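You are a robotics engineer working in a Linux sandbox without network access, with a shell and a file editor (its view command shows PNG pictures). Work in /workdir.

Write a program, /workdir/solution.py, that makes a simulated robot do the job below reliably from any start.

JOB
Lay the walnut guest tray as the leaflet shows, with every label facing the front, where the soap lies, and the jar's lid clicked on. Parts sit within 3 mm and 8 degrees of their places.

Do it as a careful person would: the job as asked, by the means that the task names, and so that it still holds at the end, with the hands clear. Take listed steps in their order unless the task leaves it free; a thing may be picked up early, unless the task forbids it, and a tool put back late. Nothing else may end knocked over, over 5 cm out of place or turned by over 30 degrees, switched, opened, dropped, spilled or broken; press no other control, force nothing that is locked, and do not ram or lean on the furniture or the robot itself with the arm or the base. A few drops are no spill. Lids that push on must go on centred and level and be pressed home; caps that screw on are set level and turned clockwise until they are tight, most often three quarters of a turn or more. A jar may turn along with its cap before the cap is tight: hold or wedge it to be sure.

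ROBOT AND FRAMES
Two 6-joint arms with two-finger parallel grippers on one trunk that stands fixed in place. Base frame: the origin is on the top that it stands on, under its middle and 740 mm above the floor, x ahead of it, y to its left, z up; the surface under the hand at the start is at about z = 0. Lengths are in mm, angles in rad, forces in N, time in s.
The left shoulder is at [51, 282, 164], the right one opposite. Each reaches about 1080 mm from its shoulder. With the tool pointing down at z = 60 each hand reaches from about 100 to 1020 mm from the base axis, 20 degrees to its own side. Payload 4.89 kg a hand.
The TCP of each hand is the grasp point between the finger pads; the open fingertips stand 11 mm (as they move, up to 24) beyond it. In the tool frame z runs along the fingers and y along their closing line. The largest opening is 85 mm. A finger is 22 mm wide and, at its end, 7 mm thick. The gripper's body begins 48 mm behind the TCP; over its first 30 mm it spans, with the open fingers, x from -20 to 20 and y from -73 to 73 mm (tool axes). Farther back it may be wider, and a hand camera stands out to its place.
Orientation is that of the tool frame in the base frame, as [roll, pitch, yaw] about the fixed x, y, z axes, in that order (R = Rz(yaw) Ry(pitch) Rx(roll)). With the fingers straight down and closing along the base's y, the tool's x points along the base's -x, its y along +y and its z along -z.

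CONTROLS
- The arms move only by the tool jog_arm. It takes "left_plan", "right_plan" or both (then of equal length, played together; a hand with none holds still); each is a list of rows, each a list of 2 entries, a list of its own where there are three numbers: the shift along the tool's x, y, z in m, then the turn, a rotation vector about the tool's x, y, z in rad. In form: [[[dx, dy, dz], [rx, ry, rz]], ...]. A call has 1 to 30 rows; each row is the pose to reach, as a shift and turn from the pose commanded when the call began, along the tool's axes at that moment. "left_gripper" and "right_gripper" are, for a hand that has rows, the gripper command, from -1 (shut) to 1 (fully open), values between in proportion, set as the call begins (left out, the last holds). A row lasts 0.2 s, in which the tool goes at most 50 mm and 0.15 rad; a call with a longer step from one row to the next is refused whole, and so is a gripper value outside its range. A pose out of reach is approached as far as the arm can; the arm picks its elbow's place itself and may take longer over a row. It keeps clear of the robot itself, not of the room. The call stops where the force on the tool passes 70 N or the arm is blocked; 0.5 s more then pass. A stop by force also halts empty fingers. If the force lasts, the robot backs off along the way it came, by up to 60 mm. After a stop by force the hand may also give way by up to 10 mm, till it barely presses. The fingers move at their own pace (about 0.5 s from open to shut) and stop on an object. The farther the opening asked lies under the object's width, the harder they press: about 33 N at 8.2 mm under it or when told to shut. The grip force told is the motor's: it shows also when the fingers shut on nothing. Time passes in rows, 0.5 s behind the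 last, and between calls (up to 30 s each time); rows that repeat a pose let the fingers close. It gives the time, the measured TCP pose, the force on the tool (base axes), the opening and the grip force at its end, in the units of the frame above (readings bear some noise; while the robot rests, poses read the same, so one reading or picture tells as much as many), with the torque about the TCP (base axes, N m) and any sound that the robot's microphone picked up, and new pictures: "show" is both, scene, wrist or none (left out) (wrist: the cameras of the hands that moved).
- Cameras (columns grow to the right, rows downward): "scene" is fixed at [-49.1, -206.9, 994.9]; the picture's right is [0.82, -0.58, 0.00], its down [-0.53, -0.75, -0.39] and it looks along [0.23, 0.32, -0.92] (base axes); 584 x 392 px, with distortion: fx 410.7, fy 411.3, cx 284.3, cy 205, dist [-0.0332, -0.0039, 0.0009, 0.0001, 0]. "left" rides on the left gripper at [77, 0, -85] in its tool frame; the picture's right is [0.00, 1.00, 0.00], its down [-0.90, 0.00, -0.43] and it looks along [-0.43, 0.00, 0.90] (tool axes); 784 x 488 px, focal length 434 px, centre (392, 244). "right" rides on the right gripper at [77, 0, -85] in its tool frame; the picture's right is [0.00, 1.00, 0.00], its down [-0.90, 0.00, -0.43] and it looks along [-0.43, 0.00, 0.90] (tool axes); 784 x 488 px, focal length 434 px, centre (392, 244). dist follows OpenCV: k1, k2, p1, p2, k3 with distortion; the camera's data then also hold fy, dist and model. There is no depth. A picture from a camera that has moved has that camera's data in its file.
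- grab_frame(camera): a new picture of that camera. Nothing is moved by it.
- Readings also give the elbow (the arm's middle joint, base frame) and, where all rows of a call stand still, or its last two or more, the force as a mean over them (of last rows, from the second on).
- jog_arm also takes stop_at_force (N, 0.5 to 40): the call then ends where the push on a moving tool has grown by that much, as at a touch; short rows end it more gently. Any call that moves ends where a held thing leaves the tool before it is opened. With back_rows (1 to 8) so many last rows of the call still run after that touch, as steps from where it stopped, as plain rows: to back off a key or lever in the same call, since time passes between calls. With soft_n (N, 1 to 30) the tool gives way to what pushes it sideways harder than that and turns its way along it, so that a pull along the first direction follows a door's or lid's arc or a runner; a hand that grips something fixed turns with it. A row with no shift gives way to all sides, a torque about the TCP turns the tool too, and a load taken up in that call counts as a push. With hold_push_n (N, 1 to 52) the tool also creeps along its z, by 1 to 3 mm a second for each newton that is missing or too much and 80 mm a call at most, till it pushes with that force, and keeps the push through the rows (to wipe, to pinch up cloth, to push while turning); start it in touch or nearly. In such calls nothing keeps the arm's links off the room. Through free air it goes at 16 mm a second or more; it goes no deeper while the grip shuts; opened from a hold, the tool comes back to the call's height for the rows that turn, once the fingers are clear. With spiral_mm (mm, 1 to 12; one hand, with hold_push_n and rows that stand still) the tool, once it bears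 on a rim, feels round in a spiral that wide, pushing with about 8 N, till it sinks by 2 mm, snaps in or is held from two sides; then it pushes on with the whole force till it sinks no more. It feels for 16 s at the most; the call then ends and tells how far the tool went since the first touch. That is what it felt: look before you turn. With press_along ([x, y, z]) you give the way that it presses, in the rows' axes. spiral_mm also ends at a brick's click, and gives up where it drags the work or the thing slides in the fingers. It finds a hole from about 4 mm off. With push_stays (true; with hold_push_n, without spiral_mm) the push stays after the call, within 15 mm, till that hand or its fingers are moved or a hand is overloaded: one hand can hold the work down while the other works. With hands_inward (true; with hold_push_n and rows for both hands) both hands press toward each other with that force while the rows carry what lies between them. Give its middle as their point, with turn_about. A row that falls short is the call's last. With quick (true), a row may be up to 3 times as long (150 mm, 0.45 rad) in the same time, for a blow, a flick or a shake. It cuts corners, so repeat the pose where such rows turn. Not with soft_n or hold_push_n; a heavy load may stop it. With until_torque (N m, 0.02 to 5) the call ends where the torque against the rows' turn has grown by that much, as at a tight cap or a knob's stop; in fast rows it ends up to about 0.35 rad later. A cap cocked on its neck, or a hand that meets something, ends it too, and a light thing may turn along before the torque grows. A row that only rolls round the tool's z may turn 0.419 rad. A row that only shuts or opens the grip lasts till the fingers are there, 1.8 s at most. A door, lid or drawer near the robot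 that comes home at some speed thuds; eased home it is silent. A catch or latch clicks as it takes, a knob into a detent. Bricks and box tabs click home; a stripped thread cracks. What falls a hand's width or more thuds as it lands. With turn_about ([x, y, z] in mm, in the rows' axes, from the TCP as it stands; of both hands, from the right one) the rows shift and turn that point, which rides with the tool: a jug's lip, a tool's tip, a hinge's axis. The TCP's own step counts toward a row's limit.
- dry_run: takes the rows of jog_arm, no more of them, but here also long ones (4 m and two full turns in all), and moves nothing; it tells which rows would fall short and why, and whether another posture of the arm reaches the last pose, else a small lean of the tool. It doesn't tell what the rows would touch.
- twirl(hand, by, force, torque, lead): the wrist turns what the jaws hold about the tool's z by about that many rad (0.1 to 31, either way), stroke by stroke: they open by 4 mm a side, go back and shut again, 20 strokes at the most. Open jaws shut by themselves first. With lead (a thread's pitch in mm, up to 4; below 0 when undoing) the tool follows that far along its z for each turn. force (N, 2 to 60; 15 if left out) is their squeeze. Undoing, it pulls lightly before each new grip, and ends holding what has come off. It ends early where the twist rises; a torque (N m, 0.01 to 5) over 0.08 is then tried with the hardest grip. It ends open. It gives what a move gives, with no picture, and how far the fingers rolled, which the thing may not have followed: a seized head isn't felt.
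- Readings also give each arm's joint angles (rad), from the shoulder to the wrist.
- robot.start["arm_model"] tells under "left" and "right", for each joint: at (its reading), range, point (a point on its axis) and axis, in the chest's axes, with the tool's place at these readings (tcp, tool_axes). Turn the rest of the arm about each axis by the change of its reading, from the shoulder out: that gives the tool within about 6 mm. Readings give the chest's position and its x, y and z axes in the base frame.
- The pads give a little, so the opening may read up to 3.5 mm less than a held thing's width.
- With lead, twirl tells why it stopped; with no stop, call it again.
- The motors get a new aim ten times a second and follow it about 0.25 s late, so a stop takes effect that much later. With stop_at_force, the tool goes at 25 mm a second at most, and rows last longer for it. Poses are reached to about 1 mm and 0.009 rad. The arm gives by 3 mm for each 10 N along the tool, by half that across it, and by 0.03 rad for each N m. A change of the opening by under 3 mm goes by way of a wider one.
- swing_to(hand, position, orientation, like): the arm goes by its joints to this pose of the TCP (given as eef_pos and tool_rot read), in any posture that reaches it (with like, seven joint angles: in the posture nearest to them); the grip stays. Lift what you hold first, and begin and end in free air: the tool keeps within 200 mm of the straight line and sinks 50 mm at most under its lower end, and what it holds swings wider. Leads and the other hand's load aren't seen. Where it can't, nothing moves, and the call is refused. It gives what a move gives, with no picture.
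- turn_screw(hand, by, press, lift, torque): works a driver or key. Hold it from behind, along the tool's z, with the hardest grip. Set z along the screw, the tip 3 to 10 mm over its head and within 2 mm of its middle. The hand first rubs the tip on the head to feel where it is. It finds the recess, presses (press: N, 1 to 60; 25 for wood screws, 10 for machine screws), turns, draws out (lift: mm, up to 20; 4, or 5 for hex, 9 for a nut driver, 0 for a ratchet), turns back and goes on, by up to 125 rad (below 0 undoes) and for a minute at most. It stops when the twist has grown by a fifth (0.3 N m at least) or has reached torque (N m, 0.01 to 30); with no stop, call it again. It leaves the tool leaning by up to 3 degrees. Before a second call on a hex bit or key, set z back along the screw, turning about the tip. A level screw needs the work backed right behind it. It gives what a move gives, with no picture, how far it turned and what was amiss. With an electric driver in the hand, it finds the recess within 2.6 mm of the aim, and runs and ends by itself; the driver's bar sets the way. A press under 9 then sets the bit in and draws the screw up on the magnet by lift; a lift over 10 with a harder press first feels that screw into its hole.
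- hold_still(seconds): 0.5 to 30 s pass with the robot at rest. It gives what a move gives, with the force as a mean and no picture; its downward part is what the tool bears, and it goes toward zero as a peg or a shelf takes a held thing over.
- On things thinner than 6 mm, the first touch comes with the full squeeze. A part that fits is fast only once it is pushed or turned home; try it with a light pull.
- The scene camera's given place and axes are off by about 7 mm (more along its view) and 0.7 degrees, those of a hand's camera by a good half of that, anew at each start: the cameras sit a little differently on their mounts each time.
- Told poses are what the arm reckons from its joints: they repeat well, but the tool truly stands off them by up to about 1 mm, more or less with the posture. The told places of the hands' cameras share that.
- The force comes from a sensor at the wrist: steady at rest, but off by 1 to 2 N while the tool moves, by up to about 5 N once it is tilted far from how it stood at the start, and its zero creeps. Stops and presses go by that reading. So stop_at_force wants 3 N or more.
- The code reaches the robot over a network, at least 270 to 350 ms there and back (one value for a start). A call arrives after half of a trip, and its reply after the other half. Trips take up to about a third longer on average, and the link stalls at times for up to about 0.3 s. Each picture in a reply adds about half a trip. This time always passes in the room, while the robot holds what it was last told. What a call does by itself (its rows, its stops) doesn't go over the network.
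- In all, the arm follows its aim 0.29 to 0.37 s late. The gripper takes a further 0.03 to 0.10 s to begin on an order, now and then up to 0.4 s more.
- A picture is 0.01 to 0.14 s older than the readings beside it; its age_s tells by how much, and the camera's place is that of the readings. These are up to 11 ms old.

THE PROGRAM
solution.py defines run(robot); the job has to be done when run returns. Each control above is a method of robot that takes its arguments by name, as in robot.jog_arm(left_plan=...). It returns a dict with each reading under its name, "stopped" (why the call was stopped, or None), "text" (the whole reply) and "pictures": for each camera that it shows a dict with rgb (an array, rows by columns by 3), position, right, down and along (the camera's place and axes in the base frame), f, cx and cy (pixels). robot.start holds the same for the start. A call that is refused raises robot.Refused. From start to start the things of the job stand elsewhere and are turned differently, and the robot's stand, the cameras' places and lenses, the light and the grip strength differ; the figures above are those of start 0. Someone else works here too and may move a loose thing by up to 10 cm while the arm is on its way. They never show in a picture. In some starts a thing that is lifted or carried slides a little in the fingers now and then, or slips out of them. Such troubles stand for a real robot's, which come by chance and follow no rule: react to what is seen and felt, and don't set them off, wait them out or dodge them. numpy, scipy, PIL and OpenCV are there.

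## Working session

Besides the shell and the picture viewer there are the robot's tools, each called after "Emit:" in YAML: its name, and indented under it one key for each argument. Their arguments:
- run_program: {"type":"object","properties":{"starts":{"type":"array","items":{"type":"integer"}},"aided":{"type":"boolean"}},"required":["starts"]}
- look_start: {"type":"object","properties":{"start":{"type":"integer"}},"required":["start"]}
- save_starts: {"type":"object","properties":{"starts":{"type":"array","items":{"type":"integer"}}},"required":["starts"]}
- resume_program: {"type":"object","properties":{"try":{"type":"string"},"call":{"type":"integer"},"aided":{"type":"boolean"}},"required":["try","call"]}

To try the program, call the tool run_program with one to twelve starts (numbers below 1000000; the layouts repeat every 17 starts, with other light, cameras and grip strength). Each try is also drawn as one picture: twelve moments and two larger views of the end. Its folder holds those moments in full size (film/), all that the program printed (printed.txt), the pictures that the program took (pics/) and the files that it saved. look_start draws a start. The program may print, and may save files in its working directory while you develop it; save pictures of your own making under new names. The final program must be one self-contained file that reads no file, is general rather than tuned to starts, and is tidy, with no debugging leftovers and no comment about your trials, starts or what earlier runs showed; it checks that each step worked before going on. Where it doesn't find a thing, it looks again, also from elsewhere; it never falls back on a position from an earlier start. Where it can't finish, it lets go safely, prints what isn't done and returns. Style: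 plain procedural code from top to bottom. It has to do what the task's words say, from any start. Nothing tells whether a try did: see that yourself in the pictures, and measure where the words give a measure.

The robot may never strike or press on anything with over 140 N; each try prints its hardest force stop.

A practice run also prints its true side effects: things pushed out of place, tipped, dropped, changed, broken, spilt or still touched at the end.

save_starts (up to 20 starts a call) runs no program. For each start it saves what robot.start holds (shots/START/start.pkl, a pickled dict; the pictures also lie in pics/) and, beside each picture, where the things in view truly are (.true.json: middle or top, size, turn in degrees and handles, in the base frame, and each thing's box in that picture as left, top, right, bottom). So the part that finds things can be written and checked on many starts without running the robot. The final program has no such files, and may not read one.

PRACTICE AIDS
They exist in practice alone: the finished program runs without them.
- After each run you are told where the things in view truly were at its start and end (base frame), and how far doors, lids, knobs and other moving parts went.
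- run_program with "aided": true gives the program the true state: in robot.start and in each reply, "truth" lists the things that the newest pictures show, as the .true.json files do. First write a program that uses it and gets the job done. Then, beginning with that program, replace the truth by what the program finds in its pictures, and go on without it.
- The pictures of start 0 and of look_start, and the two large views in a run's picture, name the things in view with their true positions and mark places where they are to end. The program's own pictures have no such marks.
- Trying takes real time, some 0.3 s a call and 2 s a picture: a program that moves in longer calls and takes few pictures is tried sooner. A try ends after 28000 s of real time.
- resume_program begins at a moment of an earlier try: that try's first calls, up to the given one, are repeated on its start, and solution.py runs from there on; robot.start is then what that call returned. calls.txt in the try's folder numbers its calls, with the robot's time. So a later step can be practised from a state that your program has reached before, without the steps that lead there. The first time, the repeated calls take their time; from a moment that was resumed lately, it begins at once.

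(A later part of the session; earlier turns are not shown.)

```bash
cd /workdir && cat src/b_motion.py src/c_camera.py
```

```text
# ---------------------------------------------------------------------------------- moving

ROW_SHIFT, ROW_TURN, CALL_ROWS = 42.0, 0.135, 22
TRAVEL_GAP = 10.0
OVER_THINGS = 100.0
HOVER = OVER_THINGS + 16


def tool_now(cell, hand):
    roll, pitch, yaw = cell["reading"][hand + "_tool_rot"]
    return pose(cell["reading"][hand + "_eef_pos"], yaw, pitch, roll)


def is_flipped(cell, hand):
    """Whether an arm holds its wrist the other way round than `solve` has it."""
    return cell["reading"][hand + "_joint angles"][5] < 0.1


def joints_now(cell, hand):
    if is_flipped(cell, hand):
        return np.delete(cell["reading"][hand + "_joint angles"], 2)
    return solve(hand, tool_now(cell, hand))[0][0]


def opening_now(cell, hand):
    return float(np.clip(cell["reading"][hand + "_gripper_width"], 0, FULL_OPENING))


def load_now(cell, hand):
    """Points of what the hand holds, in the tool frame."""
    if cell["held"][hand] is None:
        return None
    name, in_hand = cell["held"][hand]
    return apply(in_hand, hull_points(name))


def held_width(cell, hand):
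    name, in_hand = cell["held"][hand]
    return 2 * PARTS[name]["blocks"][0][int(abs(in_hand[1, 1]) > 0.7)]


def jog(cell, hand, tools, opening=None, **options):
    """One call that takes the tool through these poses and checks that its load stayed; gives the reply."""
    origin = inverse(tool_now(cell, hand))
    changes = [change_of(origin @ tool) for tool in tools]
    options[hand + "_plan"] = [[(change[:3] / 1000).tolist(), change[3:].tolist()] for change in changes]
    if opening is not None:
        options[hand + "_gripper"] = float(np.clip(2 * opening / FULL_OPENING - 1, -1, 1))
    reply = cell["reading"] = cell["robot"].jog_arm(**options)
    cell["heard"] += re.findall(r"heard: (.*)", reply["text"])
    if cell["held"][hand] and (opening_now(cell, hand) < held_width(cell, hand) - 5 or "left the tool" in (reply["stopped"] or "")):
        name, in_hand = cell["held"][hand]
        cell["held"][hand] = None
        lose(cell, name, tool_now(cell, hand) @ in_hand)
        raise Trouble("the %s slipped out of the fingers" % name)
    return reply


def line(start, goal, step=ROW_SHIFT):
    """Poses along a straight line, without the first."""
    change = change_of(inverse(start) @ goal)
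    rows = int(max(np.linalg.norm(change[:3]) / step, np.linalg.norm(change[3:]) / ROW_TURN)) + 1
    return [start @ nudge(change * k / rows) for k in range(1, rows + 1)]


def slide(cell, hand, goal, step=25.0, **options):
    """Go straight to a pose; gives the reason for a stop, if there was one."""
    for _ in range(10):
        tools = line(tool_now(cell, hand), goal, step)
        stopped = jog(cell, hand, tools[:CALL_ROWS], **options)["stopped"]
        if stopped or len(tools) <= CALL_ROWS:
            break
    return stopped


def settle(cell, hand, goal, within=0.3):
    """Correct the small errors that are left after a move."""
    for _ in range(4):
        error = change_of(inverse(tool_now(cell, hand)) @ goal)
        if np.linalg.norm(error[:3]) < within and np.linalg.norm(error[3:]) < within / 80:
            return
        jog(cell, hand, line(tool_now(cell, hand), goal, 10.0) + [goal])


def set_opening(cell, hand, opening, rows=4):
    jog(cell, hand, [tool_now(cell, hand)] * rows, opening)


def between(start, goal, step=12.0):
    """Joint angles from one posture to another, close enough together for a collision check."""
    return np.linspace(start, goal, 2 + int(np.linalg.norm((goal - start) * JOINT_SWEEP) / step))


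def length_of(path):
    return np.linalg.norm(np.diff(path, axis=0) * JOINT_SWEEP, axis=1).sum()


def route(hand, start, goal, swing, gaps, trail):
    """Postures that lead from start to goal, or None; `gaps` gives the clearance of postures, `trail` earlier ones."""
    end_gaps = gaps(np.array([start, goal]))

    def free(a, b):
        joints = between(a, b)
        need = np.full(len(joints), TRAVEL_GAP)
        for end, gap in zip((start, goal), end_gaps):
            need = np.minimum(need, gap - 0.5 + 0.015 * np.linalg.norm((joints - end) * JOINT_SWEEP, axis=1))
        return (gaps(joints[::5]) > need[::5]).all() and (gaps(joints) > need).all()

    if end_gaps[1] < 0:
        return None
    if free(start, goal):
        return [start, goal]
    random = np.random.default_rng(0)
    ends = links(hand, [start, goal])[0]
    exits = [(0, 0, height) for height in (30, 70, 140, 220)] + list(random.uniform((-150, -150, 0), (150, 150, 200), (20, 3)))
    lifted, reachable = solve(hand, pose(exits)[:, None] @ ends)
    count = 900
    mix = random.uniform(0, 1, (count, 1))
    spread = random.uniform(0.05, 1, (count, 1)) * random.normal(size=(count, 6)) * (0.6, 0.35, 0.35, 0, 0, 1.3)
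    drawn = start + mix * (goal - start) + spread
    drawn[:, 3] += spread[:, 1] + spread[:, 2]
    drawn = np.vstack([lifted[reachable], drawn[((drawn > JOINT_LOW) & (drawn < JOINT_HIGH)).all(1)]])
    drawn[:, 0] = np.clip(drawn[:, 0], *swing)
    drawn = sorted(drawn[gaps(drawn) > TRAVEL_GAP], key=lambda via: length_of([start, via, goal]))
    turned_out = [np.r_[end[0] - turn, rest[1:]] for end in (start, goal) for rest in (end, UPRIGHT) for turn in (0.2, 0.45, 0.8)]
    usual = [via for via in trail[:-9:-1] + turned_out if swing[0] < via[0] < swing[1] and gaps(via)[0] > TRAVEL_GAP]
    trees = ([[start]], [[goal]])
    for via in drawn[:15] + usual + drawn[15:40] + drawn[40::4]:
        joined = []
        for tree in trees:
            nearest = sorted(tree, key=lambda branch: length_of([branch[-1], via]))[:2]
            branch = next((branch for branch in nearest if free(branch[-1], via)), None)
            if branch is not None:
                tree.append(branch + [via])
                joined.append(branch)
        if len(joined) == 2:
            path = joined[0] + [via] + joined[1][::-1]
            short = [0]
            while short[-1] < len(path) - 1:
                short.append(next(k for k in range(len(path) - 1, short[-1], -1)
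                                  if k == short[-1] + 1 or free(path[short[-1]], path[k])))
            return [path[k] for k in short]
    return None


def rows_along(hand, path, pace):
    """Tool poses for the rows of a path, with a gentle start and end."""
    tools = links(hand, np.vstack([between(a, b, 3.0) for a, b in zip(path, path[1:])]))[0]
    steps = inverse(tools[:-1]) @ tools[1:]
    effort = np.maximum(np.linalg.norm(steps[:, :3, 3], axis=1) / (ROW_SHIFT * pace),
                        Rotation.from_matrix(steps[:, :3, :3]).magnitude() / ROW_TURN)
    spent = np.r_[0, np.cumsum(effort)]
    shares = np.r_[0.4, np.ones(int(spent[-1] / 0.93) + 1), 0.4]
    marks = np.cumsum(shares) / shares.sum() * spent[-1]
    return tools[np.minimum(np.searchsorted(spent, marks), len(tools) - 1)]


def swing_range(cell, hand):
    """The turret angles within which the low shoulder housing sweeps over nothing tall or unseen."""
    turns = joints_now(cell, hand)[0] + np.arange(-300, 301) * 0.02
    housing = apply(pose(SHOULDER, yaw=turns), [(0, 110, 0), (0, 145, 0)]) * MIRROR[hand][:3]
    near = np.linalg.norm(housing[:, 1, None, :2] - cell["unseen"][:, :2], axis=-1) < 55
    barred = (near & ~near[300]).any(1)
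    for name, frame in cell["poses"].items():
        apart = np.linalg.norm(housing[:, 1, :2] - frame[:2, 3], axis=1)
        barred |= (distance(housing, widened(cell, name), 2 * HOUSING).min(1) < HOUSING + 5) & (apart < apart[300])
    for way in (-1, 1):
        barred |= way * turns > max(way * cell["stops"].get((hand, way), way * np.inf), way * turns[300])
    barred[[0, -1]] = True
    bars = np.flatnonzero(barred)
    low, high = turns[bars[bars < 300].max() + 1] - 1e-3, turns[bars[bars > 300].min() - 1] + 1e-3
    return max(low, JOINT_LOW[0]), min(high, JOINT_HIGH[0])


def postures(hand, tools, swing):
    """Joint angles for tool poses, and which of these the arm can swing to."""
    joints, reachable = solve(hand, tools)
    return joints, reachable & (joints[:, 0] > swing[0]) & (joints[:, 0] < swing[1])


def back_off(cell, hand, tools):
    """After a move through these poses has met something: go back along them, and swing no farther that way."""
    joints = solve(hand, tools)[0]
    reached = np.linalg.norm((joints - joints_now(cell, hand)) * JOINT_SWEEP, axis=1).argmin()
    way = 1 if joints[:reached + 2, 0].mean() > joints[0, 0] else -1
    cell["stops"][hand, way] = joints[0, 0]
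    jog(cell, hand, tools[reached::-1])


def go(cell, hand, goal, opening=None):
    """Take an arm to a posture above the things, if there is a way that keeps clear of all that is known."""
    other = other_hand(hand)
    room, other_joints = room_of(cell), joints_now(cell, other)
    if cell["held"][other]:
        room += [(*shape[:3], 20) for shape in solids_of(cell["held"][other][0], tool_now(cell, other) @ cell["held"][other][1])]
    width, load = max(opening or 0, opening_now(cell, hand)), load_now(cell, hand)
    path = route(hand, joints_now(cell, hand), goal, swing_range(cell, hand),
                 lambda joints: clearance(hand, joints, width, room, load, cell["floor"], other_joints), cell["trails"][hand])
    if path is None:
        return False
    cell["trails"][hand] += path[:-1]
    tools = rows_along(hand, path, 0.7 if cell["held"][hand] else 1.0)
    for part in np.array_split(tools, -(-len(tools) // CALL_ROWS)):
        origin, reply = tool_now(cell, hand), jog(cell, hand, part, opening)
        if reply["stopped"] or re.search(hand + "[a-z ]* leant on", reply["text"]):
            back_off(cell, hand, np.array([origin, *part]))
            return False
        if np.linalg.norm(tool_now(cell, hand)[:3, 3] - part[-1][:3, 3]) > 12:
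            return False
    return True


def stand_upright(cell, hand):
    return go(cell, hand, np.r_[joints_now(cell, hand)[0], UPRIGHT[1:]])


def stand_by(cell, hand, goals, opening):
    """The postures in which the other arm leaves room for these postures, with that room, the best first."""
    other = other_hand(hand)
    now = joints_now(cell, other)
    turns = np.unique(np.clip(np.r_[now[0], np.arange(-2.4, 2.0, 0.4)], *swing_range(cell, other)))
    options = np.array([(turn, *posture[1:]) for turn in turns for posture in (UPRIGHT, LEANING_BACK)])
    options = options[clearance(other, options, FULL_OPENING, ENVELOPE) > 3]
    balls, rated = arm_balls(hand, goals, opening), []
    for option in sorted(options, key=lambda option: length_of([now, option])):
        rated.append((min(gap_between_arms(hand, balls, option).min(), 30), option))
        if rated[-1][0] == 30:
            break
    return sorted((entry for entry in rated if entry[0] > 4), key=lambda entry: -entry[0])


def travel(cell, hand, tools, opening=None):
    """Take the tool to the first of these poses, with the other arm out of the way of them all, if that can be done."""
    goals, reachable = postures(hand, tools, swing_range(cell, hand))
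    if not reachable.all():
        return False
    other = other_hand(hand)
    for _, aside in stand_by(cell, hand, goals, opening or opening_now(cell, hand))[:2]:
        made_room = np.abs(aside - joints_now(cell, other)).max() < 0.05 or go(cell, other, aside)
        if (made_room or (stand_upright(cell, hand) and go(cell, other, aside))) and go(cell, hand, goals[0], opening):
            return True
    return False


def rise(cell, hand):
    """Lift a hand straight up until it and its load are above the things."""
    tool = tool_now(cell, hand)
    centres, radii, link = arm_balls(hand, joints_now(cell, hand), opening_now(cell, hand), load_now(cell, hand))
    height = HOVER - (centres[0, :, 2] - radii)[link > 6].min()
    if height > 4 and slide(cell, hand, raised(tool, height)):
        raise Trouble("the %s hand was stopped as it rose" % hand)


# ---------------------------------------------------------------------------------- cameras

MOUNT = pose((77, 0, -85), pitch=-0.4445) @ pose(yaw=np.pi / 2)
PICTURE_SIZE = (784, 488)


def finger_solids(tool, opening, swell):
    side, tip = opening / 2, tip_reach(opening)
    return [solid(tool @ pose((0, sign * y, 0)), block, swell) for sign in (-1, 1) for y, block in (
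        (side + 6.5, (11, 6.5, tip - 40, tip, 0)), (side + 16, (19, 18, -90, tip - 36, 0)))]


def camera_of(view):
    """A view's camera pose, corrected by what is known of its mount."""
    return view["told"] @ view["mount"]


def project(view, points, camera=None):
    """Pixel positions and depths of points."""
    camera = camera_of(view) if camera is None else camera
    local = (points - camera[:3, 3]) @ camera[:3, :3]
    depth = local[..., 2]
    x, y = (np.clip(local[..., k] / np.maximum(depth, 1e-3), -2, 2) for k in (0, 1))
    if view["dist"] is not None:
        k1, k2, p1, p2, k3 = view["dist"]
        r2 = x * x + y * y
        gain = 1 + r2 * (k1 + r2 * (k2 + r2 * k3))
        x, y = x * gain + 2 * p1 * x * y + p2 * (r2 + 2 * x * x), y * gain + p1 * (r2 + 2 * y * y) + 2 * p2 * x * y
    return np.stack([x, y], -1) * view["focal"] + view["centre"], depth


def first_hit(eye, rays, solids):
    """At what multiple of its length each ray from the eye first meets a solid."""
    nearest = np.full(len(rays), 1e6)
    slabs = np.array([[1, 0, 0], [0, 1, 0], [0, 0, 1], [0.7071, 0.7071, 0], [0.7071, -0.7071, 0]])
    for frame, half, corner, swell in solids:
        diagonal = 0.7071 * (half[0] + half[1] - 2 * corner) + corner
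        reach = np.r_[half, diagonal, diagonal][:, None] + swell
        axes = slabs @ frame[:3, :3].T
        start, pace = axes @ (eye - frame[:3, 3])[:, None], axes @ rays.T + 1e-9
        first, second = (-reach - start) / pace, (reach - start) / pace
        enter, leave = np.minimum(first, second).max(0), np.maximum(first, second).min(0)
        nearest = np.where((enter < leave) & (enter > 0), np.minimum(nearest, enter), nearest)
    return nearest


def blocked(eye, points, solids):
    """Which of the points are hidden from the eye."""
    return first_hit(eye, points - eye, solids) < 0.995


def depth_picture(view, solids):
    """The depth of the nearest solid at every fourth pixel; none at all along the picture's border."""
    (fx, fy), (cx, cy), camera = view["focal"], view["centre"], camera_of(view)
    pixels = np.dstack(np.meshgrid(*(np.arange(0.0, size, 4) for size in view["size"])))
    flat = cv2.undistortPoints(pixels.reshape(-1, 1, 2), np.array([[fx, 0, cx], [0, fy, cy], [0, 0, 1.0]]), view["dist"])
    depths = first_hit(camera[:3, 3], np.c_[flat[:, 0], np.ones(len(flat))] @ camera[:3, :3].T, solids)
    return np.pad(depths.reshape(pixels.shape[:2])[1:-1, 1:-1], 1)


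def in_sight(view, points, solids=(), border=4):
    pixels, depth = project(view, points)
    seen = (depth > 20) & (pixels > border).all(1) & (pixels < np.subtract(view["size"], border + 1)).all(1)
    seen[seen] = ~blocked(camera_of(view)[:3, 3], points[seen], view["blockers"] + list(solids))
    return seen


def robot_blockers(cell, hand, joints, opening):
    """The parts of the robot that may hide things from a camera."""
    solids = MAST + PEDESTALS["left"] + PEDESTALS["right"]
    for other in HANDS:
        if other == hand:
            tool, capsules = links(hand, joints)
            solids += [rod(a[0], b[0], radius) for a, b, radius in capsules[:4]]
            solids += finger_solids(tool[0], opening, 1.5 if cell["errors"][hand] < 0.01 else 5.0)
        else:
            solids += arm_solids(other, joints_now(cell, other))
    return solids


def new_view(cell, name, picture):
    """A picture with its camera's data, and what of the robot stood in it."""
    told = np.eye(4)
    told[:3] = np.c_[picture["right"], picture["down"], picture["along"], picture["position"]]
    joints, opening = (joints_now(cell, name), opening_now(cell, name)) if name in HANDS else (None, None)
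    return dict(camera=name, rgb=picture["rgb"], size=picture["rgb"].shape[1::-1], told=told, mount=cell["mounts"][name],
                focal=np.array([picture["f"], picture.get("fy", picture["f"])]),
                centre=np.array([picture["cx"], picture["cy"]]) - 0.5,
                dist=np.array(picture["dist"], float) if "dist" in picture else None,
                tool=tool_now(cell, name) if name in HANDS else None,
                blockers=robot_blockers(cell, name, joints, opening), shown={})


def snap(cell, name):
    """A new view from a camera at rest."""
    cell["reading"] = cell["robot"].hold_still(seconds=0.5)
    return new_view(cell, name, cell["robot"].grab_frame(camera=name)["pictures"][name])


def planned_view(cell, hand, joints):
    """The geometry of the view that a hand would have in a posture."""
    return dict(camera=hand, told=links(hand, joints)[0][0] @ MOUNT, mount=np.eye(4), size=PICTURE_SIZE, focal=434.0,
                centre=np.divide(PICTURE_SIZE, 2), dist=None, blockers=robot_blockers(cell, hand, joints, FULL_OPENING))


def viewpoints(cell, hand, target, ranges):
    """Clear postures in which the hand's camera has the target near its middle."""
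    grid = np.array(list(itertools.product(np.radians(np.arange(0, 360, 20)), (-0.3, 0.0, 0.3, 0.55), (-0.25, 0.05), ranges)))
    turns = pose(yaw=grid[:, 0], pitch=-grid[:, 1]) @ DOWN
    aim = MOUNT[:3, 3] + grid[:, 3:] * (np.cos(grid[:, 2:3]) * MOUNT[:3, 2] + np.sin(grid[:, 2:3]) * MOUNT[:3, 1])
    joints, reachable = postures(hand, pose(target) @ turns @ pose(-aim), swing_range(cell, hand))
    return clear_postures(cell, hand, joints[reachable])


def overlooks(cell, hand):
    """Clear postures in which the hand's camera is high above the counter."""
    low, high = np.clip(swing_range(cell, hand), -0.8, 1.9)
    joints = cell["random"].uniform(
        (low, -0.3, 0.9, -0.5, 0.9, -2.9), (max(low, high), 0.7, 1.9, 0.6, 2.25, 2.9), (200, 6))
    joints[:, 3] = joints[:, 1] + joints[:, 2] - joints[:, 3]
    return clear_postures(cell, hand, joints)


def clear_postures(cell, hand, joints):
    if len(joints):
        joints = joints[clearance(hand, joints, FULL_OPENING, room_of(cell), None, cell["floor"]) > TRAVEL_GAP + 2]
    return [(hand, row) for row in joints]


def go_and_look(cell, options, worth):
    """Take a view in one of the (hand, posture) options, where `worth(view)` is high and the way is short."""
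    rated = []
    for index in cell["random"].permutation(len(options))[:200]:
        hand, joints = options[index]
        value = worth(planned_view(cell, hand, joints))
        if value > 0:
            rated.append((length_of([joints_now(cell, hand), joints]) / 3000 - value, hand, joints))
    rated.sort(key=lambda option: option[0])
    roomy = ((hand, joints) for _, hand, joints in rated if stand_by(cell, hand, joints[None], FULL_OPENING))
    for hand, joints in itertools.islice(roomy, 6):
        if travel(cell, hand, links(hand, joints)[0], FULL_OPENING):
            return look(cell, hand)
    return None
```

```bash
cd /workdir && cat src/d_see.py
```

```text
# ---------------------------------------------------------------------------------- seeing edges and colours

# Colours against the counter's, as log(red / green) and log(blue / green): the middle, the spread, how the
# second goes with the first, and the range of log brightness.
COLOURS = {
    "white": ((-0.045, 0.095), (0.04, 0.045), 0, (-0.8, 1.0)),
    "pale": ((-0.01, 0.02), (0.11, 0.17), 0, (-1.7, 1.0)),
    "black": ((-0.04, 0.1), (0.1, 0.14), 0, (-4.0, -0.7)),
    "tray": ((0.28, -0.15), (0.25, 0.075), -1, (-3.5, -0.35)),
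    "lotion": ((0.04, -0.1), (0.06, 0.05), 0, (-1.3, 0.6)),
    "rinse": ((-0.75, 0.08), (0.36, 0.15), 0, (-2.0, 0.4)),
    "dental kit": ((-0.34, 0.53), (0.16, 0.2), 0, (-2.0, 0.4)),
    "shower cap": ((0.37, 0.16), (0.1, 0.09), 0, (-1.4, 0.4)),
    "soap": ((0.12, -0.7), (0.09, 0.2), 0, (-1.4, 0.5)),
    "lid": ((0.18, -0.31), (0.06, 0.09), 0, (-1.2, 0.4)),
}
# An edge without a colour may yet be known to be brighter or darker inside than outside.
COLOUR_INDEX = {colour: index for index, colour in enumerate(list(COLOURS) + [None, "brighter", "darker"])}
OUTWARD_RISE = np.r_[np.zeros(len(COLOURS) + 1), -1, 1]


def ring(half_x, half_y, corner, height):
    """The corners of a level rectangle with rounded corners."""
    angles = (np.arange(4)[:, None] + np.linspace(0, 1, 11 if corner > 6 else 4)) * np.pi / 2
    middles = np.array([(1, 1), (-1, 1), (-1, -1), (1, -1)])[:, None] * (half_x - corner, half_y - corner)
    flat = (middles + corner * np.stack([np.cos(angles), np.sin(angles)], -1)).reshape(-1, 2)
    return np.c_[flat, np.full(len(flat), height)]


def body(block, bevel=0.0):
    """The corners of a block whose top and bottom edges are rounded by `bevel`."""
    half_x, half_y, bottom, top, corner = block
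    return np.vstack([ring(half_x - inset, half_y - inset, max(corner, bevel) - inset, height)
                      for inset, rise in bevel * np.array([(1, 0), (0.5, 0.134), (0.134, 0.5), (0, 1)])
                      for height in (bottom + rise, top - rise)])


def drawing_of(name):
    """A thing's edges, as (corners, colour inside, and the normal of their face, or None for a body's silhouette)."""
    up = np.array([0, 0, 1.0])
    if name == "tray":
        pockets = [ring(*part["pocket"], TRAY_TOP) + (*part["place"][:2], 0) for part in PARTS.values() if "pocket" in part]
        return [(body(TRAY_BLOCK), "tray", None)] + [(pocket, None, up) for pocket in pockets]
    if name == "supply":
        return [(ring(*SUPPLY_HALF, 12, SUPPLY_TOP), "white", up)]
    if name == "leaflet":
        slanted = np.array([(0, 0, 0), (77, -16, 0), (92, 10, 0), (15, 25, 0)])
        printed_trays = [slanted + (-197, 34, 0), slanted + (-96, 23, 0), slanted + (5, 24, 0), ring(45, 22, 0, 0) + (151, -87, 0)]
        return [(apply(LEAFLET_FACE, corners), colour, LEAFLET_FACE[:3, 2]) for corners, colour in zip(
            [ring(LEAFLET_HALF, LEAFLET_LENGTH / 2, 0, 0)] + printed_trays, ["white"] + ["tray"] * 4)]
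    first, *others = PARTS[name]["blocks"]
    if name == "jar":
        return [(body(first), "white", None), (ring(*first[:2], first[4], JAR_HEIGHT), "brighter", up),
                (ring(JAR_MOUTH, JAR_MOUTH, JAR_MOUTH, JAR_HEIGHT), "darker", up), (ring(*first[:2], first[4], 0), None, -up)]
    half_x, half_y, _, top, corner = others[0] if name in ("lotion", "rinse") else first
    crease = (ring(half_x - 0.6, half_y - 0.6, max(corner - 0.6, 0.4), top), None, up)
    if name == "lid":
        return [(body(block, 0.5), "lid", None) for block in (first, *others)] + [crease]
    if others:
        return [(body(first, first[4]), name, None), (body(others[0], 1.0), "black", None), crease]
    return [(body(first, 1.0), name, None), crease]


DRAWINGS = {name: drawing_of(name) for name in THINGS}


def outline(view, name, frame, count=160):
    """Points on a thing's edges as the view should show them, with their outward directions and colours."""
    eye, own = camera_of(view)[:3, 3], solids_of(name, frame) if name in PARTS else []
    loops = []
    for index, (corners, colour, normal) in enumerate(DRAWINGS[name]):
        corners = apply(frame, corners)
        if normal is None:
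            axes = np.linalg.svd((corners.mean(0) - eye)[None])[2]
            rays = (corners - eye) @ axes.T
            corners = corners[cv2.convexHull((1000 * rays[:, 1:] / rays[:, :1]).astype(np.float32), returnPoints=False)[:, 0]]
        elif unit(eye - corners.mean(0)) @ frame[:3, :3] @ normal < 0.1:
            continue
        sides = np.roll(corners, -1, 0) - corners
        lengths = np.linalg.norm(np.cross(sides, unit(corners - eye)), axis=1)
        loops.append((corners, sides, lengths, colour, own[:index] + own[index + 1:] if normal is None else []))
    spacing, found = sum(loop[2].sum() for loop in loops) / count, [(np.zeros((0, 3)),) * 2 + (np.zeros(0, int),)]
    for corners, sides, lengths, colour, hiders in loops:
        marks = np.arange(spacing / 2, lengths.sum(), spacing)
        side = np.searchsorted(np.cumsum(lengths), marks)
        points = corners[side] + sides[side] * (1 - (np.cumsum(lengths)[side] - marks) / lengths[side])[:, None]
        outward = unit(np.cross(points - eye, sides[side]))
        outward *= np.sign(((points - corners.mean(0)) * outward).sum(1))[:, None]
        shown = ~blocked(eye, points + outward, hiders)
        found.append((points[shown], outward[shown], np.full(shown.sum(), COLOUR_INDEX[colour])))
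    return [np.concatenate(column) for column in zip(*found)]


def sample(image, pixels):
    """An image's values at rows of pixel positions."""
    return cv2.remap(image, np.clip(pixels, -9, 9999).astype(np.float32), None, cv2.INTER_LINEAR, borderMode=cv2.BORDER_REPLICATE)


def prepare(cell, view):
    """Add to a view its smoothed picture, its slopes and how well each pixel matches each colour."""
    smooth = cv2.GaussianBlur(view["rgb"].astype(np.float32), (0, 0), 0.8)
    red, green, blue = cv2.split(np.log(cv2.GaussianBlur(smooth, (0, 0), 0.7) + 1))
    tint = np.dstack([red - green, blue - green])
    spots = counter_grid() * (1, 1, 0)
    spots = spots[(spots[:, 0] > 0) & (spots[:, 0] < 400) & (distance(spots, things(cell)) > 15)]
    pixels = project(view, spots[in_sight(view, spots, things(cell))])[0].astype(int)
    known = cell["tints"][view["camera"]]
    known += tint[pixels[:, 1], pixels[:, 0]].tolist()
    tints = np.array(known[:1500] or [(0.05, -0.15)])
    crowd = (np.abs(tints[:, None] - tints[::5]).max(2) < 0.025).sum(1)
    tint -= np.median(tints[np.abs(tints - tints[crowd.argmax()]).max(1) < 0.04], axis=0).astype(np.float32)
    bare = np.abs(tint).max(2) < 0.03
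    light = green - (np.percentile(green[bare], 70) if bare.mean() > 0.03 else 5.0)
    matches = []
    for middle, spread, slant, (low, high) in COLOURS.values():
        redder, bluer = cv2.split(tint - np.float32(middle))
        off = (redder / spread[0]) ** 2 + ((bluer - slant * redder) / spread[1]) ** 2
        matches.append(np.exp(-off * off / 4) * np.clip(np.minimum(light - low, high - light) / 0.3 + 0.5, 0, 1))
    red, green, blue = cv2.split(smooth)
    view["signal"] = np.dstack([(red + 2 * green + blue) / 4, 1.2 * (red - green), 1.2 * (blue - green)])
    view["matches"] = np.stack(matches + [np.zeros_like(green)] * 3).astype(np.float32)


def edge_offsets(view, points, outward, colours, reach):
    """How far outward (px) the nearest clear edge lies from each point, its strength, and the pixels in a mm."""
    pixels = project(view, points)[0]
    step = project(view, points + outward)[0] - pixels
    scale = np.linalg.norm(step, axis=1)
    marks = np.arange(-round(2 * reach) - 3, round(2 * reach) + 4) / 2
    profile = sample(view["signal"], pixels[:, None] + marks[:, None] * (step / scale[:, None])[:, None])
    rises = profile[:, 2:] - profile[:, :-2]
    slope = np.linalg.norm(rises, axis=2) * (rises[..., 0] * OUTWARD_RISE[colours, None] >= 0)
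    before, here, after = slope[:, :-2], slope[:, 1:-1], slope[:, 2:]
    merit = np.sqrt(here) * (here >= before) * (here > after) * np.exp(-0.5 * (marks[2:-2] / reach) ** 2)
    rows, best = np.arange(len(points)), merit.argmax(1)
    before, here, after = before[rows, best], here[rows, best], after[rows, best]
    offsets = marks[2:-2][best] + 0.25 * (before - after) / np.minimum(before - 2 * here + after, -1e-6) * (merit.max(1) > 0)
    return offsets, (merit.max(1) > 0) * here / (profile[..., 0].mean(1) + 25), scale


def trust(view, outward):
    """The weights of edges: little for those of a held part that run along the pads, which blur them."""
    return 1 - 0.75 * (outward @ view.get("closing line", np.zeros(3))) ** 2


def edge_terms(view, name, frame, hiders, reach):
    """For the edges in sight: points, pixels of offset per mm of shift, offsets (px) and weights."""
    points, outward, colours = outline(view, name, frame, 500 if name == "tray" else 200)
    seen = in_sight(view, points + outward, hiders)
    if seen.sum() < 8:
        return np.zeros((0, 3)), np.zeros((0, 3)), np.zeros(0), np.zeros(0)
    offsets, strength, scale = edge_offsets(view, points[seen], outward[seen], colours[seen], reach)
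    weights = trust(view, outward[seen]) * np.clip(strength / 0.04 - 0.3, 0, 1) / (1 + (offsets / (0.4 * reach)) ** 2)
    return points[seen], outward[seen] * scale[:, None], offsets, weights


def by_change(frame, points, gradients):
    """How edge offsets answer to a small change of a pose, given in its own axes."""
    return np.c_[gradients @ frame[:3, :3], np.cross(points - frame[:3, 3], gradients) @ frame[:3, :3]]


def fit(views, name, frame, hiders, spread, axes=None, reaches=(4, 3, 2, 1.5, 1.5)):
    """The pose that best matches the edges in these views; it may change along `axes` by about `spread`."""
    axes = pose(apply(frame, DRAWINGS[name][0][0]).mean(0)) if axes is None else axes
    change, prior = np.zeros(6), np.diag(4 / np.square(spread))
    for reach in reaches:
        moved = axes @ nudge(change) @ inverse(axes) @ frame
        points, gradients, offsets, weights = map(np.concatenate, zip(*(
            edge_terms(view, name, moved, hiders, reach) for view in views)))
        rows = by_change(axes, points, gradients)
        change += np.linalg.solve(rows.T * weights @ rows + prior, rows.T * weights @ offsets - prior @ change)
    return axes @ nudge(change) @ inverse(axes) @ frame


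def judge(view, name, frame, hiders):
    """What share of a thing's outline is in sight, and what share of that shows an edge, and its colour."""
    points, outward, colours = outline(view, name, frame)
    seen = in_sight(view, points + outward, hiders)
    if seen.sum() < 16:
        return 0.0, 0.0, 0.0
    points, outward, colours = points[seen], outward[seen], colours[seen]
    offsets, strength, scale = edge_offsets(view, points, outward, colours, 1.5)
    sharp = (np.abs(offsets) < 1.0 + 0.1 * scale) * np.clip(strength / 0.015 - 0.7, 0, 1)
    column, row = project(view, points - outward * (1.0 + 1.5 / scale[:, None]))[0].round().astype(int).T
    inside = view["matches"][colours, row.clip(0, view["size"][1] - 1), column.clip(0, view["size"][0] - 1)]
    return seen.mean(), sharp.mean(), inside.sum() / max((colours < len(COLOURS)).sum(), 1)
```

```bash
cd /workdir && cat src/e_find.py
```

```text
# ---------------------------------------------------------------------------------- finding things

SIGHT_RANGE = 720.0
SEEN_FROM_A_HAND = 22.0
FAR_SLIDE = 10.0
EDGES_IF_FAINT = 0.66
FLAT_BONUS = 0.08
DEPTH_ERRORS = (0, 7, -7, 14, -14)
SEARCH_STEP = dict.fromkeys(PARTS, 4.0) | {"tray": 12.0, "supply": 12.0, "leaflet": 16.0}
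LOOKS_THE_SAME = {"lotion": 4, "rinse": 4, "tray": 1, "leaflet": 1, "jar": 0, "lid": 0}
FEATURES_NEEDED = dict.fromkeys(THINGS, (0.8, 0.25)) | {
    "leaflet": (0.7, 0.55), "tray": (0.85, 0.4), "supply": (0.75, 0.45), "lotion": (0.75, 0.3), "jar": (0.65, 0.5)}


def is_round(name):
    return LOOKS_THE_SAME.get(name) == 0


def middle_of(name, frame):
    return apply(frame, DRAWINGS[name][0][0].mean(0))


def turn_step(name):
    """The turn that moves a thing's far corners by about a search step."""
    return 0.25 if name in PARTS else 1.5 * SEARCH_STEP[name] / np.linalg.norm(DRAWINGS[name][0][0][:, :2], axis=1).max()


def sweep(view, name, frame, shifts, depths, blur):
    """How well a view shows a thing at `frame` moved by each of the shifts, give or take `blur` mm."""
    points, outward, colours = outline(view, name, frame, 80 if name in PARTS else 140)
    if len(points) == 0:
        return np.zeros(len(shifts))
    across = project(view, points + outward)[0] - project(view, points)[0]
    across = across * blur + unit(across) * 1.2
    pixels, depth = project(view, points + shifts[:, None])
    limit = np.subtract(view["size"], 1)
    inner, outer = (np.clip(pixels + side * across + 0.5, 0, limit).astype(int) @ (1, view["size"][0]) for side in (-1, 1))
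    column, row = np.moveaxis(np.clip(pixels / 4 + 0.5, 0, limit // 4).astype(int), -1, 0)
    seen = trust(view, outward) * (depth > 20) * (depth < depths[row, column] + 3)
    signal, matches = view["signal"].reshape(-1, 3), view["matches"].reshape(len(COLOUR_INDEX), -1)
    first, second = signal[inner], signal[outer]
    hollow = OUTWARD_RISE[colours] > 0
    contrast = np.where(hollow, (second - first)[..., 0], np.linalg.norm(first - second, axis=-1))
    contrast /= (first[..., 0] + second[..., 0]) / 2 + 25
    merit = (1 + 2 * hollow) * contrast / (np.abs(contrast) + 0.12) + matches[colours, inner] - 0.8 * matches[colours, outer]
    return (seen * merit).sum(1) / (0.6 * seen.sum(1) + 0.4 * trust(view, outward).sum())


def home_in(view, name, frame, depths, reach):
    """The best pose of a thing that may have moved on the level by `reach` mm and turned a little."""
    round_and_upright = is_round(name) and abs(frame[2, 2]) > 0.99
    while reach > 1.5:
        step = reach / 3
        shifts = np.pad(np.mgrid[-3:4, -3:4].reshape(2, -1).T * step, ((0, 0), (0, 1)))
        turns = np.array([0] if round_and_upright else [0, -1, 1, -2, 2]) * turn_step(name) * step / SEARCH_STEP[name]
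        middle = pose(middle_of(name, frame))
        frames = middle @ pose(yaw=turns) @ inverse(middle) @ frame
        scores = np.array([sweep(view, name, turned, shifts, depths, 0.6 * step) for turned in frames])
        turn, shift = np.unravel_index(np.argmax(scores - 1e-3 * np.linalg.norm(shifts, axis=1) / step), scores.shape)
        frame, reach = pose(shifts[shift]) @ frames[turn], step
    return frame


def ground(cell, name, spots):
    """The heights on which a thing would rest at these spots."""
    heights = np.zeros(len(spots))
    for base, half, height in (("supply", SUPPLY_HALF, SUPPLY_FLOOR), ("tray", TRAY_BLOCK[:2], TRAY_TOP)):
        if name in PARTS and base in cell["poses"]:
            heights[(np.abs(apply(inverse(cell["poses"][base]), spots)[:, :2]) < half).all(1)] = height
    return heights


def lying_ways(name):
    """The ways in which a part may lie after a fall, as (turn, how many headings look the same)."""
    if is_round(name):
        return [(pose(pitch=np.pi / 2), 1), (pose(roll=np.pi), 0)]
    if name in LOOKS_THE_SAME:
        return [(pose(pitch=np.pi / 2), 1)]
    return [(pose(pitch=np.pi / 2), 2), (pose(roll=np.pi / 2), 2)]


def grounded(name, turn):
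    """A turned part with its middle over the origin and its lowest point on the ground."""
    corners = apply(turn, hull_points(name))
    return pose(-np.r_[middle_of(name, turn)[:2], corners[:, 2].min()]) @ turn


def rests(name, toppled):
    """The ways in which a thing may stand or lie on a level top, as far as its outline tells them apart."""
    ways = [(np.eye(4), LOOKS_THE_SAME.get(name, 2))]
    for turn, sides in [(grounded(name, turn), sides) for turn, sides in lying_ways(name)] if toppled else ways:
        period = 2 * np.pi / max(sides, 1)
        for yaw in np.linspace(0, period, int(period / turn_step(name)) + 1 if sides else 1, endpoint=False):
            yield pose(yaw=yaw) @ turn


def proposals(cell, view, name, depths, toppled=False):
    """The most promising poses of a thing anywhere on the counter."""
    step, eye = SEARCH_STEP[name], camera_of(view)[:3, 3]
    spots = np.pad(np.mgrid[(-260 if name in PARTS else 0):620:step, -620:620:step].reshape(2, -1).T, ((0, 0), (0, 1)))
    spots[:, 2] = ground(cell, name, spots)
    spots = spots[np.linalg.norm(spots - eye, axis=1) < (SIGHT_RANGE if name in PARTS and view["camera"] in HANDS else 2000)]
    patches = [(corners.mean(0), cv2.distanceTransform(np.uint8(view["matches"][COLOUR_INDEX[colour]] < 0.6), cv2.DIST_L2, 3))
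               for corners, colour, _ in DRAWINGS[name] if colour in COLOURS]
    found = []
    for rest in rests(name, toppled):
        chosen = spots
        for middle, gaps in patches:
            pixels, depth = project(view, chosen + apply(rest, middle))
            column, row = np.clip(pixels, 0, np.subtract(view["size"], 1)).astype(int).T
            gap = (gaps[row, column] + np.linalg.norm(pixels - np.c_[column, row], axis=1)) * depth / view["focal"][0]
            near, hidden = gap < 3.5 * step, depth > depths[row // 4, column // 4]
            chosen = chosen[(depth > 20) & (near & ~hidden if name in PARTS else near | hidden & (middle is not patches[0][0]))]
        tiles = chosen[:, :2] // (16 * step) @ (1, 1000)
        for tile in np.unique(tiles):
            centre = chosen[tiles == tile].mean(0)
            scores = sweep(view, name, pose(centre) @ rest, chosen[tiles == tile] - centre, depths, 0.7 * step)
            found.append((scores.max(), pose(chosen[tiles == tile][scores.argmax()]) @ rest))
    best = []
    for score, frame in sorted(found, key=lambda entry: -entry[0]):
        if len(best) < 4 and score > 0.25 and all(np.abs(change_of(inverse(frame) @ other) / np.repeat(
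                [step, turn_step(name)], 3)).max() > 2.5 for other in best):
            best.append(frame)
    return best


def doubt_from(cell, view, name, frame):
    """How far off (mm) this view may place a thing: the more so, the farther away and the lower the camera is."""
    ray = camera_of(view)[:3, 3] - middle_of(name, frame)
    return cell["errors"][view["camera"]] * np.linalg.norm(ray) / np.sqrt(max(unit(ray)[2], 0.2))


def flattened(name, before, after):
    """The second pose with the height and the lean of the first."""
    start, end = middle_of(name, before), middle_of(name, after)
    return pose((*end[:2], start[2]), yaw_of(after @ inverse(before))) @ pose(-start) @ before


def features_needed(cell, view, name):
    """On what share of a thing's outline a view has to show an edge, and on what share its colour."""
    edges, colour = FEATURES_NEEDED[name]
    if name in cell["fallen"]:
        return EDGES_IF_FAINT, colour / 3
    return EDGES_IF_FAINT if name == "lotion" and view["camera"] == "scene" else edges, colour


def refine(cell, view, name, frame, depths, reach):
    """A thing's pose near `frame`, and what the view shows of it there."""
    hiders, doubt = things(cell, [name]), doubt_from(cell, view, name, frame)
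    height, lean = (6, 0.15) if name in cell["fallen"] and name not in cell["poses"] else (doubt / 2, doubt / 1000)
    least_edges, least_colour = features_needed(cell, view, name)
    sightings, along = [], camera_of(view)[:3, 2]
    unsure = view["camera"] in HANDS and cell["errors"][view["camera"]] == UNCALIBRATED and name in ("tray", "supply")
    for nearer in DEPTH_ERRORS if unsure else (0,):
        start = home_in(view, name, pose(-nearer * along) @ frame, depths, reach)
        size = np.linalg.norm(np.ptp(project(view, apply(start, DRAWINGS[name][0][0]))[0], axis=0))
        reaches = np.geomspace(np.clip(cell["errors"][view["camera"]] * size, 4, 12), 1.5, 6)
        fitted = fit([view], name, start, hiders, (6, 6, height, lean, lean, 0.2), None, reaches)
        seen, edges, colour = judge(view, name, fitted, hiders)
        sightings.append(dict(
            frame=flattened(name, frame, pose(nearer * along) @ fitted), fitted=fitted, seen=seen,
            merit=edges + 0.3 * (colour + seen), shown=seen > 0.4 and edges > least_edges and colour > least_colour,
            tracked=seen > 0.6 and edges > (EDGES_IF_FAINT if name in PARTS and colour > 0.6 else 0.9),
            missing=edges < least_edges - 0.25 or (edges < 0.9 and colour < least_colour / 3)))
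        if edges > 0.95:
            break
    return max(sightings, key=lambda sighting: sighting["merit"])


def has_room(cell, name, frame):
    """Whether a part could be at this pose, as nothing else is there."""
    taken = things(cell, [name, "tray", "supply"]) + MAST + PEDESTALS["left"] + PEDESTALS["right"]
    return name not in PARTS or distance(middle_of(name, frame), taken) > -2


def find(cell, view, name, depths):
    """The best sighting of an upright thing anywhere in the view, or None."""
    sightings = [refine(cell, view, name, frame, depths, 1.2 * SEARCH_STEP[name]) for frame in proposals(cell, view, name, depths)]
    return max((sighting for sighting in sightings if sighting["shown"] and has_room(cell, name, sighting["frame"])),
               key=lambda sighting: sighting["merit"], default=None)


def note_hints(cell, view, name, depths):
    """Note where the view shows something like a fallen part, and how promising each such hint is."""
    frames = proposals(cell, view, name, depths) + proposals(cell, view, name, depths, True)
    frames += [place_of(cell, name)] if ("jar" if name == "lid" else "tray") in cell["poses"] else []
    for frame in frames:
        sighting = refine(cell, view, name, frame, depths, 1.2 * SEARCH_STEP[name])
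        if sighting["seen"] > 0.4 and has_room(cell, name, frame):
            away = np.linalg.norm(frame[:2, 3] - cell["last seen"].get(name, frame)[:2, 3])
            promise = sighting["merit"] + sweep(view, name, frame, np.zeros((1, 3)), depths, 2.8)[0] - away / 1000
            cell["hints"][name].append((promise, frame))


def attitudes(name):
    """Turns spread evenly over all those that a part's outline tells apart."""
    sides = LOOKS_THE_SAME.get(name, 2)
    index = np.arange(80 if name in LOOKS_THE_SAME else 40)
    spins = pose(yaw=np.arange(16 // sides if sides else 1) * np.pi / 8)
    return (pose(yaw=2.4 * index, pitch=np.arccos(1 - (index + 0.5) / 40))[:, None] @ spins).reshape(-1, 4, 4)


def cube(count):
    """The whole-numbered points of a cube that reaches this far from the origin."""
    return np.array(list(itertools.product(range(-count, count + 1), repeat=3)))


def best_attitude(cell, views, name, middle):
    """The pose near `middle`, turned any way, that best matches the views, and its lead over the same pose end for end."""
    hiders, centred = things(cell, [name]), pose(-middle_of(name, np.eye(4)))
    depths = [depth_picture(view, view["blockers"] + hiders) for view in views]

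    def scores(frame, shifts, blur):
        return np.mean([sweep(view, name, frame, shifts, depth, blur) for view, depth in zip(views, depths)], axis=0)

    def ranked(frames, shifts, blur):
        table = np.array([scores(frame @ centred, shifts, blur) for frame in frames])
        return [pose(shifts[table[k].argmax()]) @ frames[k] for k in np.argsort(-table.max(1))]

    def rated(frame, spread, bonus):
        frame = fit(views, name, frame, hiders, spread, None, (6, 5, 4, 3, 2, 2, 1.5))
        edges = np.mean([judge(view, name, frame, hiders)[1] for view in views])
        return edges + scores(frame, np.zeros((1, 3)), 1.0)[0] / 2 + bonus, frame

    def polished(frame):
        for step in (3.5, 2.0):
            frame = ranked([frame @ nudge(np.r_[0, 0, 0, turn * step / 20]) for turn in cube(1)], cube(1) * step, 0.7 * step)[0]
        return rated(frame @ centred, (8, 8, 8, 0.3, 0.3, 0.3), 0.0)

    flat = [(pose(yaw=ROUND_TURNS) @ turn, 1) for turn, _ in [(np.eye(4), 0)] + lying_ways(name)]
    found = [polished(frame) for turns, count in [(attitudes(name), 7)] + flat
             for frame in ranked(pose(middle) @ turns, cube(3) * 6.0, 4.2)[:count]]
    found += [polished(frame @ inverse(centred) @ DOWN) for _, frame in found]
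    found += [rated(levelled(cell, name, frame), (8, 8, 0.02, 1e-4, 1e-4, 0.3), FLAT_BONUS) for _, frame in found]
    rating, best = max(found, key=lambda entry: entry[0])
    return best, rating - max((other for other, frame in found if frame[:3, 2] @ best[:3, 2] < 0), default=0)


def levelled(cell, name, frame):
    """A part's pose laid flat on the ground, on the side that is nearest to it."""
    middle, up = pose(middle_of(name, frame)), frame[2, :3]
    faces = np.array([unit(up * (1, 1, 0)), (0, 0, np.sign(up[2]))]) if is_round(name) else np.diag(np.sign(up))
    turn = Rotation.align_vectors([(0, 0, 1)], [frame[:3, :3] @ faces[np.argmax(faces @ up)]])[0].as_rotvec()
    frame = middle @ nudge(np.r_[0, 0, 0, turn]) @ inverse(middle) @ frame
    return raised(frame, step_to_ground(cell, name, frame))


def gap_between(name, first, second):
    """How far the corners of a thing lie apart in two poses."""
    corners = DRAWINGS[name][0][0]
    return np.linalg.norm(apply(first, corners) - apply(second, corners), axis=1).max()


def set_pose(cell, name, frame, doubt):
    """Note a thing's pose; the parts laid in the guest tray go with it."""
    if name == "tray":
        for part in cell["placed"]:
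            cell["poses"][part] = frame @ inverse(cell["poses"]["tray"]) @ cell["poses"][part]
    cell["poses"][name], cell["doubts"][name] = frame, doubt


def lose(cell, name, frame):
    """Note that a thing is no longer where it was last known to be; one that a hand came near may have fallen."""
    if name in cell["examined"]:
        cell["fallen"].add(name)
    cell["poses"].pop(name, None)
    cell["examined"].discard(name)
    cell["placed"].discard(name)
    cell["last seen"][name], cell["hints"][name] = frame, []


def step_to_ground(cell, name, frame):
    """How far a part at this pose has to rise to rest on the ground under its middle."""
    lowest = min(apply(frame, corners)[:, 2].min() for corners, _, _ in DRAWINGS[name])
    return ground(cell, name, middle_of(name, frame)[None])[0] - lowest


def follow(cell, view, name, robot_depths):
    """Bring what is known of one thing up to date with a view."""
    if name in PARTS and name in cell["poses"] and name not in cell["examined"] | cell["fallen"]:
        step = step_to_ground(cell, name, cell["poses"][name])
        set_pose(cell, name, raised(cell["poses"][name], step), cell["doubts"][name] + abs(step))
    known = cell["poses"].get(name)
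    expected = 1.0 if known is None else judge(view, name, known, things(cell, [name]))[0]
    if expected < 0.4:
        return
    depths = np.minimum(robot_depths, depth_picture(view, things(cell, [name])))
    if known is not None:
        doubt, near = cell["doubts"][name], doubt_from(cell, view, name, known)
        sighting = refine(cell, view, name, known, depths, doubt + near + 3)
        if sighting["shown"] or sighting["tracked"]:
            view["shown"][name] = sighting
            fresh = near / sighting["seen"]
            if fresh < 1.3 * doubt or gap_between(name, known, sighting["frame"]) > 1.5 * (doubt + fresh):
                set_pose(cell, name, sighting["frame"], fresh)
        if not sighting["missing"] or expected < 0.6 or near > max(doubt, 9) or name == "leaflet":
            return
    sighting = None if name in cell["fallen"] else find(cell, view, name, depths)
    if sighting is not None:
        view["shown"][name] = sighting
        cell["examined"].discard(name)
        set_pose(cell, name, sighting["frame"], doubt_from(cell, view, name, sighting["frame"]) / sighting["seen"])
        return
    if known is not None and (name in PARTS or (name == "supply" and doubt > SEEN_FROM_A_HAND > near)):
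        lose(cell, name, known)
    if name in cell["fallen"]:
        note_hints(cell, view, name, depths)


def follow_held(cell, view, hand):
    """Measure how the part that a hand holds has slid between the pads and, if that is far, how it has turned."""
    (name, in_hand), tool = cell["held"][hand], view["tool"]
    between_fingers, hiders = view | {"blockers": [], "closing line": tool[:3, 1]}, things(cell, ["tray", "supply", "leaflet"])
    depths, level = depth_picture(between_fingers, hiders), tool @ pose(pitch=np.arctan2(-tool[2, 0], -tool[2, 2]))
    pads = pose((0, 0, tip_reach(held_width(cell, hand)) - PAD_MIDDLE))
    for turns, aside, limit in ((np.zeros(1), 3, FAR_SLIDE), (np.arange(-8, 9) / 10, 6, np.inf)):
        shifts = np.mgrid[-aside:aside + 0.1:1.0, -1.6:1.7:0.8, -3:30:1.0].reshape(3, -1).T
        starts, costs = tool @ pads @ pose(pitch=turns) @ inverse(pads) @ in_hand, np.abs(shifts) @ (0.02, 0, 0.004)
        shifts = shifts @ level[:3, :3].T
        scores = np.array([sweep(between_fingers, name, start, shifts, depths, 0.4) for start in starts]) - costs
        turn, shift = np.unravel_index(scores.argmax(), scores.shape)
        frame = fit([between_fingers], name, pose(shifts[shift]) @ starts[turn], hiders,
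                    (0.3, 1, 1.5, 0.003, 0.008, 0.003), level, (5, 4, 3, 2.5, 2, 2))
        _, edges, colour = judge(between_fingers, name, frame, hiders)
        if edges > 0.45 and colour > 0.15 and gap_between(name, tool @ in_hand, frame) < limit:
            cell["held"][hand] = name, inverse(tool) @ frame
            view["shown"][name] = dict(frame=frame)
            break
    view["blockers"] += [(*shape[:3], 1.5) for shape in solids_of(name, tool @ cell["held"][hand][1])]


def follow_tray(cell, view):
    """Correct the guest tray's pose from as much of it as a close view shows."""
    hiders, known = things(cell, ["tray"]), cell["poses"]["tray"]
    fitted = fit([view], "tray", known, hiders, (2, 2, 0.5, 0.001, 0.001, 0.02), None, (8, 6, 4, 3, 2, 2))
    tray = flattened("tray", known, fitted)
    if judge(view, "tray", tray, hiders)[1] > 0.6:
        set_pose(cell, "tray", tray, 1.5)


def study(cell, view):
    """Bring what is known of all the things up to date with a view."""
    prepare(cell, view)
    for hand, held in cell["held"].items():
        if held and hand == view["camera"]:
            follow_held(cell, view, hand)
    robot_depths = depth_picture(view, view["blockers"])
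    for name in THINGS:
        if name not in cell["placed"] and name not in [held[0] for held in cell["held"].values() if held]:
            follow(cell, view, name, robot_depths)
    return view


def look(cell, camera):
    return study(cell, snap(cell, camera))


def twins(name):
    """The turns that leave a labelled part's outline as it is."""
    if name in LOOKS_THE_SAME:
        return pose(yaw=np.arange(4) * np.pi / 2)
    middle = pose(middle_of(name, np.eye(4)))
    return middle @ pose(yaw=np.array([0, np.pi, 0, np.pi]), pitch=np.array([0, 0, np.pi, np.pi])) @ inverse(middle)


def label_in_sight(cell, view, name, frame):
    """The points of a part's label that the view shows, and how good a look at the label that is."""
    half, bottom, top = PARTS[name]["label"]
    x, z = np.mgrid[2 - half:half - 2:7j, bottom + 2:top - 2:7j].reshape(2, -1)
    points = apply(frame, np.c_[x, np.full(len(x), -PARTS[name]["blocks"][0][1] - 0.5), z])
    facing = unit(camera_of(view)[:3, 3] - points.mean(0)) @ -frame[:3, 1]
    points = points[in_sight(view, points, things(cell, [name]))]
    return points, np.clip(facing / 0.2 - 1, 0, 1) * min(len(points) / 25, 1)


def print_upright(view, frame, hiders):
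    """From 1, where the soap's label at this pose has its wide line of print above its narrow one, to -1."""
    z, x = np.mgrid[4:26.1:0.5, -20:20.1:0.5]
    face = apply(frame, np.dstack([x, np.full(x.shape, -PARTS["soap"]["blocks"][0][1]), z]))
    light = np.log(sample(view["signal"], project(view, face)[0])[..., 0] + 5)
    ink = cv2.morphologyEx(light, cv2.MORPH_BLACKHAT, np.ones((1, 49), np.uint8))
    bold, beyond_narrow = ink[(np.abs(x) < 4.5) & (np.abs(z - 15) < 5)].mean(), (np.abs(x) > 6) & (np.abs(x) < 9.5)
    if not 0.04 < bold < 0.4 or not in_sight(view, face[np.abs(x) < 12][::7], hiders).all():
        return 0.0
    return np.clip(3 * (ink[beyond_narrow & (z > 21.5)].mean() - ink[beyond_narrow & (z < 8.5)].mean()) / bold, -1, 1)


def label_evidence(cell, views, name, frame):
    """From 1, where the views show the label at this pose, to -1, where they show a bare side."""
    total, weight = 0.0, 0.0
    for view in views:
        points, worth = label_in_sight(cell, view, name, frame)
        if worth > 0:
            column, row = project(view, points)[0].round().astype(int).T
            matches = view["matches"][:, row, column].mean(1)
            total += worth * (matches[COLOUR_INDEX["black" if name == "lotion" else "pale"]] - matches[COLOUR_INDEX[name]])
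            if name == "soap" and name in cell["fallen"]:
                total += worth * print_upright(view, frame, things(cell, [name]))
            weight += worth
    return total / max(weight, 0.8)
```

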